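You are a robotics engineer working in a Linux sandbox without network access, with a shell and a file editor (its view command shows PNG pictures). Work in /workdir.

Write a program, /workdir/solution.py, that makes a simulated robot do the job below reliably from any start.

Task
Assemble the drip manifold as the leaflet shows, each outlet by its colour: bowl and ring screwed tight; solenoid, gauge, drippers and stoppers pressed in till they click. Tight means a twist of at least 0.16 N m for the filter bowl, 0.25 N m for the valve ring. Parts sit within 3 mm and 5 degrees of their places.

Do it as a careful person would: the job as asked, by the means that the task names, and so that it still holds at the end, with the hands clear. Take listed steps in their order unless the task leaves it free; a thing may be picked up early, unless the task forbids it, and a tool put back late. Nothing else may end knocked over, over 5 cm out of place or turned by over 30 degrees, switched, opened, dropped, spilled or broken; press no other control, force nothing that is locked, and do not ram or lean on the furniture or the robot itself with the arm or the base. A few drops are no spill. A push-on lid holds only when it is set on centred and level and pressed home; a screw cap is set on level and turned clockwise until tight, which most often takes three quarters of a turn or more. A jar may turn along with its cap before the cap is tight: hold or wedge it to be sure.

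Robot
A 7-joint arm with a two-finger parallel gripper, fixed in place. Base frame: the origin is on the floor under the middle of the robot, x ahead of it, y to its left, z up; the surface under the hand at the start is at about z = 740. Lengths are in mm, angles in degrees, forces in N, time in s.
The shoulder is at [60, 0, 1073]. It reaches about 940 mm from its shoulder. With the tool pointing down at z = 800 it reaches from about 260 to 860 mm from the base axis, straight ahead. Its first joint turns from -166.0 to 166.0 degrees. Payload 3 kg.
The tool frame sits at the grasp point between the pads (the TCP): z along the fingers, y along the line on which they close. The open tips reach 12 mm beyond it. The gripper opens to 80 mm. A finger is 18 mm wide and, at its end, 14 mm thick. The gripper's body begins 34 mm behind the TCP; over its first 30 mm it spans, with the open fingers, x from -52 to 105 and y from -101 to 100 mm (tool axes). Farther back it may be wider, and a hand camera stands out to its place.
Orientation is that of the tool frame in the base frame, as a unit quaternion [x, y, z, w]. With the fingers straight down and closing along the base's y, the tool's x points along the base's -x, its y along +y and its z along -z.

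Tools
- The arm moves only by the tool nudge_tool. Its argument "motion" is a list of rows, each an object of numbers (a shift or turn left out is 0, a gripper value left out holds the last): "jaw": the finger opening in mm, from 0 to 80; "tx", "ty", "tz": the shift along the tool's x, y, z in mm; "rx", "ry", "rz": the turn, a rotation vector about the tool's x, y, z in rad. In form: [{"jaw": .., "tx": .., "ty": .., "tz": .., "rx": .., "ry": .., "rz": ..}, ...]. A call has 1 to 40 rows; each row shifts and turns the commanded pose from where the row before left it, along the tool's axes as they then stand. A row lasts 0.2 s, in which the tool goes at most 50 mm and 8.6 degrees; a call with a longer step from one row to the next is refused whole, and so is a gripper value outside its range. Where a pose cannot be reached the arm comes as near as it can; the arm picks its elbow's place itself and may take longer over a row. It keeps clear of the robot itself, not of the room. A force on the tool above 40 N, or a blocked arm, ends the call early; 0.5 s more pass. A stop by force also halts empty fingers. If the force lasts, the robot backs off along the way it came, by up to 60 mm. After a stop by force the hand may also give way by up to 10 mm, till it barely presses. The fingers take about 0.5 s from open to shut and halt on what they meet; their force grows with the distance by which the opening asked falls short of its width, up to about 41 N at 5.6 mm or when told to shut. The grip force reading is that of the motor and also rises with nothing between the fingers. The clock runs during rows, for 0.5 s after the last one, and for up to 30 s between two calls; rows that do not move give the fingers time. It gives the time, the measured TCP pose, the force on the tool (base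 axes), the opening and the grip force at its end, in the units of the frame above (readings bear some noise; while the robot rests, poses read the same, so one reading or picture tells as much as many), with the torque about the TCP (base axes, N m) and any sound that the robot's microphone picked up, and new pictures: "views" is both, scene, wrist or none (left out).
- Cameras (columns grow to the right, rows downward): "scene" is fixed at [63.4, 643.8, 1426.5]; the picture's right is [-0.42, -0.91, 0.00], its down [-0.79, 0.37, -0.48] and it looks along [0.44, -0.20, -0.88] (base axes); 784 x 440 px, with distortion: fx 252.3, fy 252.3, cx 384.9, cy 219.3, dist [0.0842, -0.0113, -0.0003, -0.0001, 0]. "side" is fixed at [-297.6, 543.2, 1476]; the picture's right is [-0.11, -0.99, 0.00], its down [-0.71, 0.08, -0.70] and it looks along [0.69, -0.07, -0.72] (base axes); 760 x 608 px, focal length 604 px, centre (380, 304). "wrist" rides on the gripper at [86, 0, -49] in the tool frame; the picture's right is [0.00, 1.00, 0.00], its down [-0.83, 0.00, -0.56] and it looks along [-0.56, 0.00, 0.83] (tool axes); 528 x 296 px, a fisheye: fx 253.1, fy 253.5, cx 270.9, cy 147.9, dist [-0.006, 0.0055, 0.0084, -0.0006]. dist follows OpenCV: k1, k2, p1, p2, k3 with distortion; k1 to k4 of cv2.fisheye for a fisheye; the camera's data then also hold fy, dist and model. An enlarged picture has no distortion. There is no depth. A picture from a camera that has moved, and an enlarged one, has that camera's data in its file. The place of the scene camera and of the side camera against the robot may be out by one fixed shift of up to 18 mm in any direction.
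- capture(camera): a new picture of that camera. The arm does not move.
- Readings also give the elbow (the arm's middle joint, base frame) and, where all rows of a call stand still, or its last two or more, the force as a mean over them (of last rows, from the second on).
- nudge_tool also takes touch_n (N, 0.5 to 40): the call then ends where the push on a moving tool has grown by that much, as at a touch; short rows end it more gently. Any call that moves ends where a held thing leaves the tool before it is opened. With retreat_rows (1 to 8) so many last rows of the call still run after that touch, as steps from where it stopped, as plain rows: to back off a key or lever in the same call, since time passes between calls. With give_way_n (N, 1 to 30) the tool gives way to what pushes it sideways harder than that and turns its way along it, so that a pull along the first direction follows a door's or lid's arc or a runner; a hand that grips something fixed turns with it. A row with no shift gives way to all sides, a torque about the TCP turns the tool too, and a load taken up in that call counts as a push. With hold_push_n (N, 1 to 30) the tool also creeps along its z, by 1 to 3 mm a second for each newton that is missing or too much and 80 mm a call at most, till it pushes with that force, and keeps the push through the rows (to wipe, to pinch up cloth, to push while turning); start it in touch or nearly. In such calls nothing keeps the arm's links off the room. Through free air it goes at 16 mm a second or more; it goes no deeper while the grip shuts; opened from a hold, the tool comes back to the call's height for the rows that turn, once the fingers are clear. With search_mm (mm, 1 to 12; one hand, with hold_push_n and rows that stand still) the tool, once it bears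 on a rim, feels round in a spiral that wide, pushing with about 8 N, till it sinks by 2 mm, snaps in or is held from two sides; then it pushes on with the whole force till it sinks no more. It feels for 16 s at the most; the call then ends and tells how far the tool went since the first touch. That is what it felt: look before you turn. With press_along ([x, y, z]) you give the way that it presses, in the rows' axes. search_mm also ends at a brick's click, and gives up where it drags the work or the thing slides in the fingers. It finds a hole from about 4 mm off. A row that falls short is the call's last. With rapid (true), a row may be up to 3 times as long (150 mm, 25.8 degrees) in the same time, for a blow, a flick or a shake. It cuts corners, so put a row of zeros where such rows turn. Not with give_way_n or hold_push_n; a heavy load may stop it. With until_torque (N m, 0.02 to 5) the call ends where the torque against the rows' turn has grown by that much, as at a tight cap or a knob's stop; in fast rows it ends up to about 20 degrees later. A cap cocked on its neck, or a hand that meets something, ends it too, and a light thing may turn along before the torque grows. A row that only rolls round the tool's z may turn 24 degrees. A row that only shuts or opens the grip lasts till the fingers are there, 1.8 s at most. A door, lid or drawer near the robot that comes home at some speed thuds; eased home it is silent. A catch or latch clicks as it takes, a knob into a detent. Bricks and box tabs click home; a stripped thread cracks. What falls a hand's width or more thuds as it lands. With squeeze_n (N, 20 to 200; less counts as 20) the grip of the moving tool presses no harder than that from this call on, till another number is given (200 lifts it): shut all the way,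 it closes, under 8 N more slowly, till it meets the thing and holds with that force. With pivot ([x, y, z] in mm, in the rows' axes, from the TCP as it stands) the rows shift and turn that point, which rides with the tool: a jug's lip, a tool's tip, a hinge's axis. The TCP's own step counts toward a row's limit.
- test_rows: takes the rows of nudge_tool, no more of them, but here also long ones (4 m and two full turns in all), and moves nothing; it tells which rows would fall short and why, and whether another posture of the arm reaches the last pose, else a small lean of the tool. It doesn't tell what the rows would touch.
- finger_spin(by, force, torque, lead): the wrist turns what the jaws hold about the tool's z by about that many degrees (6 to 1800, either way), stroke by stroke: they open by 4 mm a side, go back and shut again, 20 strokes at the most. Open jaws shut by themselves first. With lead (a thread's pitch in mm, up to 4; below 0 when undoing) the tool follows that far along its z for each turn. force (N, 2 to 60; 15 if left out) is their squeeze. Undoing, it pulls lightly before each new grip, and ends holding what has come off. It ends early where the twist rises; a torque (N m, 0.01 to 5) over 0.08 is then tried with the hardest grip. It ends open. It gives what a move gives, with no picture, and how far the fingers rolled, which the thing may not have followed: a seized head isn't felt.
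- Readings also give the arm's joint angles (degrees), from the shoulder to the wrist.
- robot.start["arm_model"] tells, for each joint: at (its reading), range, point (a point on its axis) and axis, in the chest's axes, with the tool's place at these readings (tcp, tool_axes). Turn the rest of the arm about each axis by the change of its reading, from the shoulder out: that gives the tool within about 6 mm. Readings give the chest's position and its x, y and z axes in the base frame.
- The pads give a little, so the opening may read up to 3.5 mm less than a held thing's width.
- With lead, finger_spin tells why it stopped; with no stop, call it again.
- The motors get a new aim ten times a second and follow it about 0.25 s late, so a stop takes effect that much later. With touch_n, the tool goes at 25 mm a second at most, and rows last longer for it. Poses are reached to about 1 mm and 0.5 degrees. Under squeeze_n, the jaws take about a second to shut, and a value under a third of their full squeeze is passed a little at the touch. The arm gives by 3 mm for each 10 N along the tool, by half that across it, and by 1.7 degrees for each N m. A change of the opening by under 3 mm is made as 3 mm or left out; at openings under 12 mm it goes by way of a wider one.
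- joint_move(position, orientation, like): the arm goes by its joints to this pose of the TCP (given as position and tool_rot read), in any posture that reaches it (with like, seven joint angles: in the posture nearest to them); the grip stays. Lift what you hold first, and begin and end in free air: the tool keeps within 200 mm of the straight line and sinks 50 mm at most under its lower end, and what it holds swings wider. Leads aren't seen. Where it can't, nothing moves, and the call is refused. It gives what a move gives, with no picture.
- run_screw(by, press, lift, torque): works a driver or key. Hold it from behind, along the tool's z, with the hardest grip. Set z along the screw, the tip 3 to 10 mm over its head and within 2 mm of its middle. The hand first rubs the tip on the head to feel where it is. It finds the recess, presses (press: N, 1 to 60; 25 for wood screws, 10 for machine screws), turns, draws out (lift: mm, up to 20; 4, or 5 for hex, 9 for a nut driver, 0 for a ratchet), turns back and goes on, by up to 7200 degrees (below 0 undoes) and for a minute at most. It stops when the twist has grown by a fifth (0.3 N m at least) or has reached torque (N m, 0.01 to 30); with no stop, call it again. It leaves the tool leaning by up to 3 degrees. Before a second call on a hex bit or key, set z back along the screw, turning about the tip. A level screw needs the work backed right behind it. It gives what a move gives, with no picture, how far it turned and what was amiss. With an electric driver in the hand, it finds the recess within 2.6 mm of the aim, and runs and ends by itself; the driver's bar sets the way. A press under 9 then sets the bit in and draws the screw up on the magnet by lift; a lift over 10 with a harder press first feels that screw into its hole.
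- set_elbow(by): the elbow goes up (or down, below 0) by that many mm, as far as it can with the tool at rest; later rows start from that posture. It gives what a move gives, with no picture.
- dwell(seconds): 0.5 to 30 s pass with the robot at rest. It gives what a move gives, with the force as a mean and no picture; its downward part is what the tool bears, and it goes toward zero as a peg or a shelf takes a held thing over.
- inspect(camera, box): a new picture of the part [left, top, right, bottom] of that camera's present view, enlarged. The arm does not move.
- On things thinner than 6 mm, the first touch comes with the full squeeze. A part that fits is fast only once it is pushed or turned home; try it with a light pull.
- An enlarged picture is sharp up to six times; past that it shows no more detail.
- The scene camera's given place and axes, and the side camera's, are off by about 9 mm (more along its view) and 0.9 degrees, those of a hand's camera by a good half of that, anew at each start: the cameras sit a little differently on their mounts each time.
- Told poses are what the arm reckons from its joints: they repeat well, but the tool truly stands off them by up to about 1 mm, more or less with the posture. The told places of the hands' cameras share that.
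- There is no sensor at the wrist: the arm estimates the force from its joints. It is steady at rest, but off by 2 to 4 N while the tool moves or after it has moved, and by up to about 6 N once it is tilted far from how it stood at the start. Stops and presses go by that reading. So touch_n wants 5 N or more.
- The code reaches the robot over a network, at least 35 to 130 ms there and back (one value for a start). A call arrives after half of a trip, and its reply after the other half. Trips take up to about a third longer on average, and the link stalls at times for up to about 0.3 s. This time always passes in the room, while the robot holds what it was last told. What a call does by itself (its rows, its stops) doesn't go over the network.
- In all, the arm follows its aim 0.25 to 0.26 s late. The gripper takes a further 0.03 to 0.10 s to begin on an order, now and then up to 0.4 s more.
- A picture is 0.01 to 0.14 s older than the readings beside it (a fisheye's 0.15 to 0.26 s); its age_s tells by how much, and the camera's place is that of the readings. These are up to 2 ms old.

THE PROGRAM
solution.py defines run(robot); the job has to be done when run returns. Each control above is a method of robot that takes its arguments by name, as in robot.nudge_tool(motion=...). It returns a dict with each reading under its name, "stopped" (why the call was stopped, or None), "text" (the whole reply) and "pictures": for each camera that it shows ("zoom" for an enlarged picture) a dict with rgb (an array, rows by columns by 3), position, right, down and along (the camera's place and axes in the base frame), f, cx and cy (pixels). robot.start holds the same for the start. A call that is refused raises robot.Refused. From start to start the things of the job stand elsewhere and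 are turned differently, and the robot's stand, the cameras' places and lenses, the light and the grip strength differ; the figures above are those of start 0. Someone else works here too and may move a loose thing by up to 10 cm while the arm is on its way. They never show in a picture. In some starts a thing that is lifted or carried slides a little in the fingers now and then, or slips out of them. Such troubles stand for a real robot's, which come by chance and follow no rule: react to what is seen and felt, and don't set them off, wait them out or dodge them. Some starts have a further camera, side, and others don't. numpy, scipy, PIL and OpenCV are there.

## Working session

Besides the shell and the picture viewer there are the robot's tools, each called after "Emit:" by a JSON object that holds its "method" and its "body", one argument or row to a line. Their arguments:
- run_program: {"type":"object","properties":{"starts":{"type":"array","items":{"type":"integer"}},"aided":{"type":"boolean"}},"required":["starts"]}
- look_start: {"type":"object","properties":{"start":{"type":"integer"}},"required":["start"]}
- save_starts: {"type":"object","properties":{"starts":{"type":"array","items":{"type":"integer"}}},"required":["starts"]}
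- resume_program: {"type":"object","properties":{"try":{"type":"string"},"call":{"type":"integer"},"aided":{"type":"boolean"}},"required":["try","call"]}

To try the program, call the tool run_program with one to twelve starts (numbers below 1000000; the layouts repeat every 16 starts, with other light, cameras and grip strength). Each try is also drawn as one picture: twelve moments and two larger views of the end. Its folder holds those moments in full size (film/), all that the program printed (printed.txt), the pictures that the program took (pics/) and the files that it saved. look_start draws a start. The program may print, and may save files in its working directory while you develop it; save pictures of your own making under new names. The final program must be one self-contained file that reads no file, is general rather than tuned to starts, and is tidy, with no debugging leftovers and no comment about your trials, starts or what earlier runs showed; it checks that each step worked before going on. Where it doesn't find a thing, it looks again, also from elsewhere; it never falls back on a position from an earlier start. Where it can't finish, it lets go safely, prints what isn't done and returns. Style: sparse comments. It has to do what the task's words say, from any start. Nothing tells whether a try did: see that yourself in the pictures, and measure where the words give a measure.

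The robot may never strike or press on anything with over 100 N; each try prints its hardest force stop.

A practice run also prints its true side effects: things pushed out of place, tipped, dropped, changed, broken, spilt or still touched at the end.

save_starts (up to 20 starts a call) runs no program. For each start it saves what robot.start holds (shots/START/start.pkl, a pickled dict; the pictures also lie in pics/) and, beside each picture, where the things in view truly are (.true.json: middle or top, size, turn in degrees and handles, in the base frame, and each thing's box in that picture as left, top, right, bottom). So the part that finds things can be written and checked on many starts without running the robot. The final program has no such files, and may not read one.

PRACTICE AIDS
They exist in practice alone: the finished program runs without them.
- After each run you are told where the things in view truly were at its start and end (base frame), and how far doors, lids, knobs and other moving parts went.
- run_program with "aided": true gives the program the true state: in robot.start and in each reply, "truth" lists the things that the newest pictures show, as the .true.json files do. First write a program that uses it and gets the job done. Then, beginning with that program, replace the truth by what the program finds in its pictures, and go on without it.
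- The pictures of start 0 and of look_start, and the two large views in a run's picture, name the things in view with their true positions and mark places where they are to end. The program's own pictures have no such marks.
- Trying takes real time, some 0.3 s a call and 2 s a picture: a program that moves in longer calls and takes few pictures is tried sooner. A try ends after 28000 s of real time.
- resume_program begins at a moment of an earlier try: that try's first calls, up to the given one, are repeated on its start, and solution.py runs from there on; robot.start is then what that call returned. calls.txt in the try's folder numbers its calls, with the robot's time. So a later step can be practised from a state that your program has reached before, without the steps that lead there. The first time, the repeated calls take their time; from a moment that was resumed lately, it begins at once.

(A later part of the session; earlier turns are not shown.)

View /workdir/m0.png

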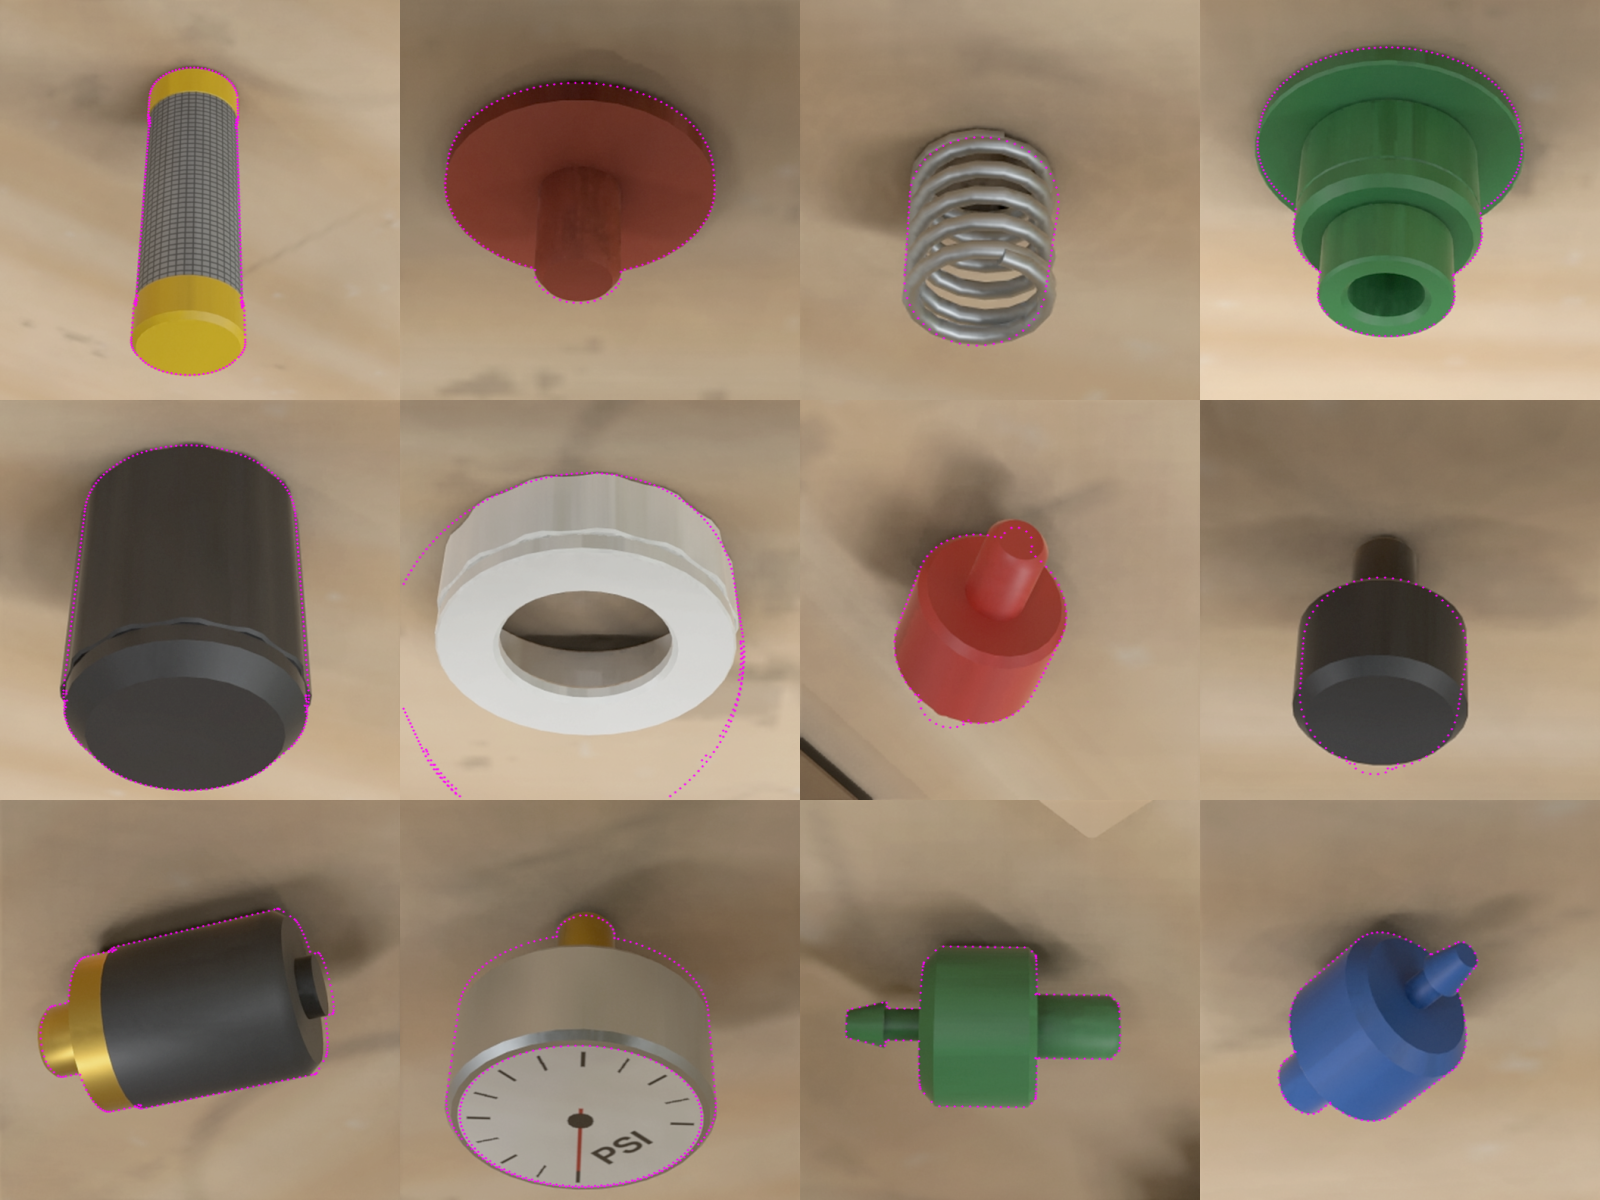

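```bash
cd /workdir/dev; ls -la; cat mk.sh; cat p1_core.py p2a_model.py p2b_parts.py
```

```text
total 152
drwxr-xr-x 2 agent agent  4096 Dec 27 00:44 .
drwxr-xr-x 7 agent agent  4096 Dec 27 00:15 ..
-rw-r--r-- 1 agent agent  2790 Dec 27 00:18 cal0.py
-rw-r--r-- 1 agent agent  2158 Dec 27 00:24 cal1.py
-rw-r--r-- 1 agent agent   240 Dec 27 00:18 cal6.npy
-rw-r--r-- 1 agent agent   240 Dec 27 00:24 cal6b.npy
-rw-r--r-- 1 agent agent   968 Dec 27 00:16 e1.py
-rw-r--r-- 1 agent agent  2103 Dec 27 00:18 e2.py
-rw-r--r-- 1 agent agent  1189 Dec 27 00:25 e3.py
-rw-r--r-- 1 agent agent  2578 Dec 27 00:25 e3lib.py
-rw-r--r-- 1 agent agent 33966 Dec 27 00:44 lib.py
-rw-r--r-- 1 agent agent  2759 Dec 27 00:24 meas.py
-rw-r--r-- 1 agent agent   106 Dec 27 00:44 mk.sh
-rw-r--r-- 1 agent agent   631 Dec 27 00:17 mont.py
-rw-r--r-- 1 agent agent  5377 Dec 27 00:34 p1_core.py
-rw-r--r-- 1 agent agent   383 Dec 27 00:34 p2a_model.py
-rw-r--r-- 1 agent agent  3983 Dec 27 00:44 p2b_parts.py
-rw-r--r-- 1 agent agent  5379 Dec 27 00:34 p3_arm.py
-rw-r--r-- 1 agent agent  5719 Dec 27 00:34 p4a_manifold.py
-rw-r--r-- 1 agent agent 13125 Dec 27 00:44 p4b_parts.py
-rw-r--r-- 1 agent agent  2337 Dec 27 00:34 s1.py
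-rw-r--r-- 1 agent agent  1604 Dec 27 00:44 t1.py
-rw-r--r-- 1 agent agent  4897 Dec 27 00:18 xlib.py
cd /workdir/dev; cat p1_core.py p2a_model.py p2b_parts.py p3_arm.py p4a_manifold.py p4b_parts.py > lib.py
"""Assembles the drip manifold by its leaflet. Lengths are in mm, in the robot's base frame."""
import itertools
from dataclasses import dataclass

import cv2
import numpy as np
from scipy.ndimage import map_coordinates
from scipy.optimize import least_squares
from scipy.spatial import ConvexHull
from scipy.spatial.transform import Rotation

TABLE = 740.0
UP = np.array([0.0, 0.0, 1.0])


class Trouble(Exception):
    """A step went wrong in a way that another try may mend."""


# ---------------------------------------------------------------- geometry

def unit(v):
    v = np.asarray(v, float)
    return v / (np.linalg.norm(v, axis=-1, keepdims=True) + 1e-12)


def length(v):
    return float(np.linalg.norm(v))


def turn(vector):
    return Rotation.from_rotvec(vector).as_matrix()


def turn_vector(matrix):
    return Rotation.from_matrix(matrix).as_rotvec()


def angle_between(a, b):
    return float(np.degrees(np.arccos(np.clip(unit(a) @ unit(b), -1, 1))))


def heading(degrees):
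    return np.array([np.cos(np.radians(degrees)), np.sin(np.radians(degrees)), 0.0])


def bearing(v):
    return float(np.degrees(np.arctan2(v[1], v[0])))


def wrap(degrees):
    return (degrees + 180) % 360 - 180


def attitude(yaw, pitch=0.0, roll=0.0):
    """Fingers down with the camera towards `yaw`; a positive pitch raises the camera."""
    x = heading(yaw)
    level = np.column_stack([x, np.cross(-UP, x), -UP])
    return level @ turn([np.radians(roll), 0, 0]) @ turn([0, np.radians(pitch), 0])


def across(axis):
    first = unit(np.cross(axis, UP if abs(axis[2]) < 0.9 else [1.0, 0, 0]))
    return first, np.cross(axis, first)


def circle(count):
    a = np.linspace(0, 2 * np.pi, count, endpoint=False)
    return np.column_stack([np.cos(a), np.sin(a), np.zeros(count)])


@dataclass
class Frame:
    """Place and heading of something that stands on the bench."""
    x: float
    y: float
    yaw: float
    z: float = TABLE

    @property
    def axes(self):
        return np.column_stack([heading(self.yaw), heading(self.yaw + 90), UP])

    def world(self, points):
        return np.asarray(points, float) @ self.axes.T + [self.x, self.y, self.z]

    def local(self, points):
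        return (np.asarray(points, float) - [self.x, self.y, self.z]) @ self.axes

    def shifted(self, d):
        return Frame(self.x + d[0], self.y + d[1], self.yaw + d[2], self.z + (d[3] if len(d) > 3 else 0))


class View:
    """A picture with its camera; `mount` corrects the camera's told place and axes."""

    def __init__(self, picture, mount=None, gain=1.0):
        self.picture = picture
        self.image = np.asarray(picture["rgb"], np.float32) * np.float32(gain)
        self.height, self.width = self.image.shape[:2]
        self.focal = np.array([picture["f"], picture.get("fy", picture["f"])], float)
        self.centre = np.array([picture["cx"], picture["cy"]], float)
        self.model = picture.get("model")
        self.dist = np.array(picture.get("dist", np.zeros(5)), float)
        self.remount(np.zeros(6) if mount is None else mount)

    def remount(self, mount):
        axes = np.column_stack([self.picture[k] for k in ("right", "down", "along")])
        self.eye = np.asarray(self.picture["position"], float) + axes @ mount[:3]
        self.axes = axes @ turn(np.radians(mount[3:]))
        return self

    def project(self, points):
        c = (np.asarray(points, float) - self.eye) @ self.axes
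        k = self.dist
        if self.model == "fisheye":
            r = np.hypot(c[..., 0], c[..., 1]) + 1e-9
            t = np.arctan2(r, c[..., 2])
            scale = t * np.polyval([k[3], k[2], k[1], k[0], 1], t * t) / r
        else:
            scale = 1 / np.maximum(c[..., 2], 1e-3)
        return c[..., :2] * scale[..., None] * self.focal + self.centre

    def rays(self, pixels):
        n = (np.atleast_2d(pixels) - self.centre) / self.focal
        if self.model == "fisheye":
            n = cv2.fisheye.undistortPoints(n[:, None], np.eye(3), self.dist)[:, 0]
        return unit(np.column_stack([n, np.ones(len(n))]) @ self.axes.T)

    def on_level(self, pixels, z):
        d = self.rays(pixels)
        return self.eye + d * ((z - self.eye[2]) / np.minimum(d[:, 2], -1e-3))[:, None]

    def inside(self, pixels, border=0):
        return np.all((pixels >= border) & (pixels <= [self.width - border, self.height - border]), axis=-1)

    def scale(self, point):
        """Pixels to a millimetre at that point."""
        return self.focal[0] / length(point - self.eye)

    def sample(self, image, pixels):
        at = [pixels[..., 1] - 0.5, pixels[..., 0] - 0.5]
        if image.ndim == 2:
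            return map_coordinates(image, at, order=1, mode="nearest")
        return np.stack([map_coordinates(image[..., c], at, order=1, mode="nearest") for c in range(3)], -1)


def blur(image, sigma):
    return cv2.GaussianBlur(image, (0, 0), sigma)


def peak(profiles, offsets):
    """Place and height of each row's maximum, and whether it lies inside the row."""
    rows = np.arange(len(profiles))
    k = profiles.argmax(1)
    inner = (k > 0) & (k < len(offsets) - 1)
    k = np.clip(k, 1, len(offsets) - 2)
    a, b, c = (profiles[rows, k + d] for d in (-1, 0, 1))
    fine = np.clip(0.5 * (a - c) / np.minimum(a - 2 * b + c, -1e-9), -1, 1)
    return offsets[k] + fine * (offsets[1] - offsets[0]), b, inner


# ---------------------------------------------------------------- the manifold

# Its frame lies on the bench under the middle of the outlets, with x along the flow.
OUTLET_TOP = 66.0
OUTLETS = np.array([(x, y, OUTLET_TOP) for y in (21, -21) for x in (-60, -20, 20, 60)])
FILTER = np.array([-260.0, 0, 70])
VALVE = np.array([-182.0, 0, 68])
GAUGE_PORT = np.array([-116.0, 0, 62])


# ---------------------------------------------------------------- the parts

@dataclass(eq=False)
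class Kind:
    """A turned part. `bands` are (radius, height, colour up to the next band), from its foot up."""
    name: str
    bands: list
    rests: tuple
    marks: tuple = ()

    def __post_init__(self):
        self.profile = np.array([band[:2] for band in self.bands], float)
        self.colours = [band[2] if len(band) > 2 else None for band in self.bands]
        self.radius, self.height = self.profile.max(0)
        self.palette = {colour for colour in self.colours if colour}


def dripper(colour):
    outline = [(3, 0), (4, 1), (4, 11), (9, 11), (10, 12), (10, 24), (8, 26), (2, 26), (2, 31), (2.8, 31), (1.8, 36)]
    return Kind(colour + " dripper", [(r, h, colour) for r, h in outline], (90, 0))


def plain(name, colour, outline, rests, marks=()):
    return Kind(name, [(r, h, colour) for r, h in outline], rests, marks)


SCREEN = Kind("filter screen", [(11, 0, "yellow"), (12, 1, "yellow"), (12, 8), (11.6, 8, "grey"), (11.6, 61.5),
                                (12, 61.5, "yellow"), (12, 69, "yellow"), (11, 70)], (0, 90))
BOWL = plain("filter bowl", "black", [(21.5, 0), (21.5, 40), (21, 40), (21, 43), (17, 47)], (0, 90))
DIAPHRAGM = plain("diaphragm", "red", [(20, 0), (20, 3), (6, 3), (6, 17), (5, 18)], (0, 135))
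SPRING = plain("spring", "grey", [(7.8, 0), (8.7, 0.9), (8.7, 17.1), (7.8, 18)], (0, 90), ((6.6, 18, None),))
BONNET = plain("bonnet", "green", [(24.3, 0), (24.3, 2.4), (23.7, 3), (16, 3), (16, 20), (14, 22), (11, 22),
                                   (11, 31.3), (10.3, 32)], (0, 115, 180))
RING = plain("valve ring", "white", [(29.8, 0), (29.8, 14.5), (29.3, 14.5), (29.3, 17.2), (28.5, 18)], (0, 90),
             ((16.8, 17, "hole"),))
SOLENOID = Kind("solenoid", [(5, 0, "yellow"), (6, 1, "yellow"), (6, 9), (13, 9, "yellow"), (13, 15),
                             (13.5, 15, "black"), (13.5, 45, "black"), (11.5, 47), (5, 47, "black"), (5, 50)], (90, 0))
GAUGE = Kind("gauge", [(4, 0, "yellow"), (5, 1, "yellow"), (5, 17), (19, 17, "steel"), (20, 18, "steel"),
                       (20, 33.5, "grey"), (18.6, 35)], (0, 47, 90, 180), ((17.8, 35.3, "white"),))
STOPPER = plain("black stopper", "black", [(3, 0), (4, 1), (4, 11), (9, 11), (10, 12), (10, 22), (8.5, 23.5)],
                (0, 90, 61, 180))
FITTINGS = {"red": dripper("red"), "green": dripper("green"), "blue": dripper("blue"), "black": STOPPER}
KINDS = [SCREEN, BOWL, DIAPHRAGM, SPRING, BONNET, RING, SOLENOID, GAUGE, *FITTINGS.values()]


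@dataclass(eq=False)
class Part:
    kind: Kind
    foot: np.ndarray
    axis: np.ndarray
    score: float = 0.0

    @classmethod
    def resting(cls, kind, middle, tilt, yaw, floor=TABLE):
        t = np.radians(tilt)
        axis = np.cos(t) * UP + np.sin(t) * heading(yaw)
        foot = np.array([middle[0], middle[1], 0.0]) - axis * kind.height / 2
        foot[2] = floor - (kind.profile @ [-np.sin(t), np.cos(t)]).min()
        return cls(kind, foot, axis)

    def at(self, height):
        return self.foot + height * self.axis

    @property
    def middle(self):
        return self.at(self.kind.height / 2)

    @property
    def tilt(self):
        return angle_between(self.axis, UP)

    def moved(self, shift, rot=np.eye(3), pivot=np.zeros(3)):
        return Part(self.kind, pivot + shift + rot @ (self.foot - pivot), rot @ self.axis, self.score)

    def rings(self, profile, count):
        around = circle(count)[:, :2] @ np.array(across(self.axis))
        return self.foot + profile[:, None, 1:] * self.axis + profile[:, None, :1] * around

    def skin(self, spacing=4.0):
        closed = np.vstack([[0, 0], self.kind.profile, [0, self.kind.height]])
        dense = np.vstack([np.linspace(a, b, int(length(b - a) / spacing) + 2)[1:] for a, b in zip(closed, closed[1:])])
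        return np.vstack([self.rings(row[None], max(1, int(np.ceil(2 * np.pi * row[0] / spacing))))[0] for row in dense])
```

```bash
cd /workdir/dev; cat p3_arm.py p4a_manifold.py
```

```text
# ---------------------------------------------------------------- the robot's body

def prism(outline, y0, y1):
    return np.array([(x, y, z) for x, z in outline for y in (y0, y1)], float)


HAND_BODY = [
    prism([(-19, -34), (19, -34), (32, -92), (32, -104), (-32, -104), (-32, -92)], -103, 103),
    prism([(94, -48), (109, -69), (88, -83), (74, -61)], -13, 13),
    prism([(80, -62), (86, -72), (30, -98), (27, -86)], -6, 6),
    prism([(-29, -44), (-52, -44), (-52, -88), (-29, -88)], -23, 23),
    np.vstack([circle(8) * 50 + [0, 0, -100], circle(8) * 54 + [0, 0, -295]]),
    prism([(-38, -105), (38, -105), (38, -145), (-38, -145)], -92, 92),
]


def fingers(opening):
    half = opening / 2
    pad = prism([(-9, -6), (9, -6), (9, 9.5), (6.5, 12), (-6.5, 12), (-9, 9.5)], half, half + 14.3)
    bend = [(9.5, -5.5), (14.3, -5.5), (25.5, -22), (25.5, -34), (10, -34), (10, -22)]
    crank = np.array([(x, half + y, z) for y, z in bend for x in (-10.5, 10.5)])
    return [piece * [1, side, 1] for piece in (pad, crank) for side in (1, -1)]


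class Solid:
    """Convex pieces in the tool frame."""

    def __init__(self, pieces):
        self.corners = np.vstack(pieces)
        faces = [np.unique(ConvexHull(p).equations.round(5), axis=0) for p in pieces]
        self.faces = np.vstack(faces).astype(np.float32)
        self.first = np.cumsum([0] + [len(f) for f in faces[:-1]])

    def gap(self, position, rot, points):
        if not len(points):
            return np.inf
        local = ((points - position) @ rot).astype(np.float32)
        outside = self.faces[:, :3] @ local.T + self.faces[:, 3:]
        return float(np.maximum.reduceat(outside, self.first, axis=0).min())

    def lowest(self, position, rot):
        return position[2] + float((self.corners @ rot[2]).min())


class Kinematics:
    def __init__(self, start):
        model = start["arm_model"]
        chest, axes = np.array(start["chest position"]), np.array(start["chest axes"])
        self.zero = np.radians(model["at"])
        self.low, self.high = np.radians(model["range"]).T
        self.points = np.array(model["point"]) @ axes + chest
        self.axes = unit(np.array(model["axis"]) @ axes)
        self.tcp = np.array(start["position"], float)
        self.tool = Rotation.from_quat(start["tool_rot"]).as_matrix()
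        self.shoulder = self.points[1]
        self.skews = np.cross(np.eye(3), self.axes[:, None])

    def forward(self, q):
        rot, shift = np.tile(np.eye(3), (len(q), 1, 1)), np.zeros((len(q), 3))
        points, axes = [], []
        for i, skew in enumerate(self.skews):
            points.append(rot @ self.points[i] + shift)
            axes.append(rot @ self.axes[i])
            a = (q[:, i] - self.zero[i])[:, None, None]
            rot = rot @ (np.eye(3) + np.sin(a) * skew + (1 - np.cos(a)) * (skew @ skew))
            shift = points[-1] - rot @ self.points[i]
        return rot @ self.tcp + shift, rot @ self.tool, np.stack(points, 1), np.stack(axes, 1)

    def solve(self, positions, rots, seeds, rounds=40):
        """Joint angles for a batch of poses, and which of the poses they reach."""
        q = np.array(seeds, float)
        spare = np.radians(3)
        for step in range(rounds + 1):
            at, rot, points, axes = self.forward(q)
            error = np.hstack([(positions - at) / 300, turn_vector(rots @ rot.transpose(0, 2, 1))])
            if step == rounds:
                return q, np.linalg.norm(error, axis=1) < 0.003
            jac = np.concatenate([np.cross(axes, at[:, None] - points) / 300, axes], 2)
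            inverse = jac @ np.linalg.inv(jac.transpose(0, 2, 1) @ jac + 4e-4 * np.eye(6))
            ease = 0.25 * (np.exp((self.low - q) / 0.25) - np.exp((q - self.high) / 0.25))
            ease[:, 2] -= 0.1 * q[:, 2]
            ease *= step < rounds - 8
            error -= np.einsum("nji,nj->ni", jac, ease)
            move = np.einsum("nji,ni->nj", inverse, error) + ease
            move *= 0.4 / np.maximum(np.abs(move).max(1, keepdims=True), 0.4)
            q = np.clip(q + move, self.low + spare, self.high - spare)

    def strain(self, q):
        """How awkward postures are: near joint limits, stretched out, or with the elbow swung."""
        room = np.degrees(np.minimum(q - self.low, self.high - q))
        d = np.degrees(q)
        return (np.exp(-(room - 3) / 9).sum(1) * 4 + np.exp(-(d[:, 3] - 27) / 10) * 3
                + (d[:, 2] / 60) ** 2 + (d[:, 4] / 120) ** 2)

    def postures(self, positions, rots):
        """The easiest posture for each pose and its strain, which is infinite out of reach."""
        starts = [(0, 0, 60, 0), (0, 0, 60, -150), (0, 0, 60, 90), (0, 70, 40, -60), (0, -70, 40, 0),
                  (25, -70, 40, -170), (-25, 70, 40, -170)]
        out = positions - self.shoulder
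        seeds = np.array([[[np.degrees(np.arctan2(o[1], o[0])) - q3, 25, q3, 100, q5, q6, q7]
                           for o in out] for q3, q5, q6, q7 in starts]).reshape(-1, 7)
        count = len(starts)
        q, reached = self.solve(np.tile(positions, (count, 1)), np.tile(rots, (count, 1, 1)), np.radians(seeds))
        strain = np.where(reached & (q[:, 3] > np.radians(27)), self.strain(q), np.inf).reshape(count, -1)
        best, each = strain.argmin(0), np.arange(len(positions))
        return q.reshape(count, -1, 7)[best, each], strain[best, each]


# ---------------------------------------------------------------- seeing the manifold

def warmth(image):
    return np.log((image[..., 0] + 4) / (image[..., 2] + 4))


def plan_view(view, image, middle, half, cell):
    """`image` as seen from straight above at the height of `middle`, with the places of its cells."""
    steps = np.arange(-half, half, cell)
    grid = np.dstack([*np.meshgrid(steps, steps), np.zeros((len(steps),) * 2)]) + middle
    pixels = view.project(grid).astype(np.float32)
    return cv2.remap(image, pixels - 0.5, None, cv2.INTER_LINEAR), grid


def spot_manifold(view):
    """A rough frame of the manifold from its grey shape on the brown board, and a score."""
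    warm = warmth(blur(view.image, 0.7))
    wood = np.percentile(warm[warm > np.median(warm)], 40)
    grey = np.clip((wood - 0.15 - warm) / 0.2, 0, 1) * (view.image.mean(2) > 60)
    cell = 5.0
    middle = view.on_level(view.centre, TABLE + 52)[0]
    plan, grid = plan_view(view, grey.astype(np.float32), middle, 800, cell)
    steps = np.arange(-44, 45) * cell
    best = (-1, None)
    for yaw in range(0, 360, 3):
        u, v = np.moveaxis(np.dstack(np.meshgrid(steps, steps)) @ Frame(0, 0, yaw).axes[:2, :2], 2, 0)
        u = u - 110
        block = np.maximum(np.abs(u) - 80, np.abs(v) - 36)
        pipe = np.minimum.reduce([np.maximum(np.abs(u + 180) - 100, np.abs(v) - 12),
                                  np.hypot(u - VALVE[0], v) - 30, np.hypot(u - FILTER[0], v) - 22])
        edge = np.minimum(block, pipe)
        regions = [(block < 0, 0.5), (pipe < 0, 0.5), ((edge > 6) & (edge < 30), -1)]
        kernel = sum(weight * region / region.sum() for region, weight in regions)
        score = cv2.filter2D(plan, -1, kernel.astype(np.float32), borderType=cv2.BORDER_CONSTANT)
        at = np.unravel_index(score.argmax(), score.shape)
        if score[at] > best[0]:
            best = (float(score[at]), Frame(*(grid[at] + 110 * heading(yaw))[:2], yaw))
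    return best[1], best[0]


def match_holes(view, frame, holes, reach, swing):
    """Shifts and turns `frame` till the `holes` (its own points) fall on small dark spots."""
    middle = frame.world(holes.mean(0))
    cell = 0.5 if reach < 20 else 1.0
    half = reach + np.abs(holes - holes.mean(0)).max() * 1.3 + 15
    plan, _ = plan_view(view, np.log(view.image.mean(2) + 10), middle, half, cell)
    seen, _ = plan_view(view, np.ones(view.image.shape[:2], np.float32), middle, half, cell)
    dark = np.tanh((blur(plan, 5 / cell) - blur(plan, 2 / cell)) / 0.3) * (blur(seen, 5 / cell) > 0.98)
    count = int(reach / cell)
    best = (-np.inf, None)
    for yaw in np.arange(-swing, swing + 0.1, 1.0):
        offsets = (holes - holes.mean(0)) @ Frame(0, 0, frame.yaw + yaw).axes.T
        cells = np.round((offsets[:, :2] + half) / cell).astype(int)
        score = np.mean([dark[j - count:j + count + 1, i - count:i + count + 1] for i, j in cells], 0)
        j, i = np.unravel_index(score.argmax(), score.shape)
        if score[j, i] > best[0]:
            turned = Frame(0, 0, frame.yaw + yaw, frame.z)
            shift = middle[:2] + (np.array([i, j]) - count) * cell - turned.world(holes.mean(0))[:2]
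            best = (float(score[j, i]), turned.shifted([*shift, 0]))
    return best[1], best[0]


def bore_edges(view, frame, bores, reach):
    """Finds the rims of `bores` (centre and radius), which are darker inside, within `reach` mm."""
    rim = circle(32)
    local = np.vstack([centre + radius * rim for centre, radius in bores])
    outward = np.tile(rim, (len(bores), 1))
    along = np.cross(UP, outward)
    pixels = view.project(frame.world(local))
    tangent = unit(view.project(frame.world(local + 0.1 * along)) - pixels)
    normal = tangent[:, ::-1] * [1, -1]
    normal *= np.sign(np.sum((view.project(frame.world(local + 0.1 * outward)) - pixels) * normal, 1))[:, None]
    span = max(2.0, reach * view.scale(frame.world(local.mean(0))))
    offsets = np.arange(-span, span + 0.01, 0.5)
    light = blur(view.image.mean(2), 0.9)
    profiles = view.sample(light, pixels[:, None] + offsets[:, None] * normal[:, None])
    offset, strength, inner = peak(np.gradient(profiles, axis=1), offsets)
    good = inner & (strength > 0.012 * profiles.mean(1)) & view.inside(pixels, span)
    return local[good], (pixels + offset[:, None] * normal)[good], normal[good]


def bore_misfit(view, frame, edges):
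    local, pixels, normal = edges
    return np.sum((view.project(frame.world(local)) - pixels) * normal, 1)


OUTLET_BORES = [(outlet - UP, 4.2) for outlet in OUTLETS]


def fit_mount(views, frame, mount):
    """Fits the hand camera's seat and the manifold's frame to several views of the outlets."""
    starts = [match_holes(view.remount(mount), frame, OUTLETS - UP, 16, 4) for view in views]
    edges = []
    for view, (own, _) in zip(views, starts):
        for reach in (1.5, 0.6):
            found = bore_edges(view, own, OUTLET_BORES, reach)
            if len(found[0]) < 100:
                raise Trouble("the outlets can't be made out")
            own = own.shifted(least_squares(lambda d: bore_misfit(view, own.shifted(d), found), np.zeros(4),
                                            loss="soft_l1", f_scale=0.4).x)
        edges.append(bore_edges(view, own, OUTLET_BORES, 0.5))

    def misfit(x):
        return np.concatenate([bore_misfit(view.remount(x[4:]), frame.shifted(x[:4]), found)
                               for view, found in zip(views, edges)] + [x[4:7] / 20, x[7:] / 3])

    x = least_squares(misfit, np.r_[np.zeros(4), mount]).x
    fit = least_squares(misfit, x, loss="soft_l1", f_scale=0.4)
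    return frame.shifted(fit.x[:4]), fit.x[4:], float(np.median(np.abs(fit.fun)))
```

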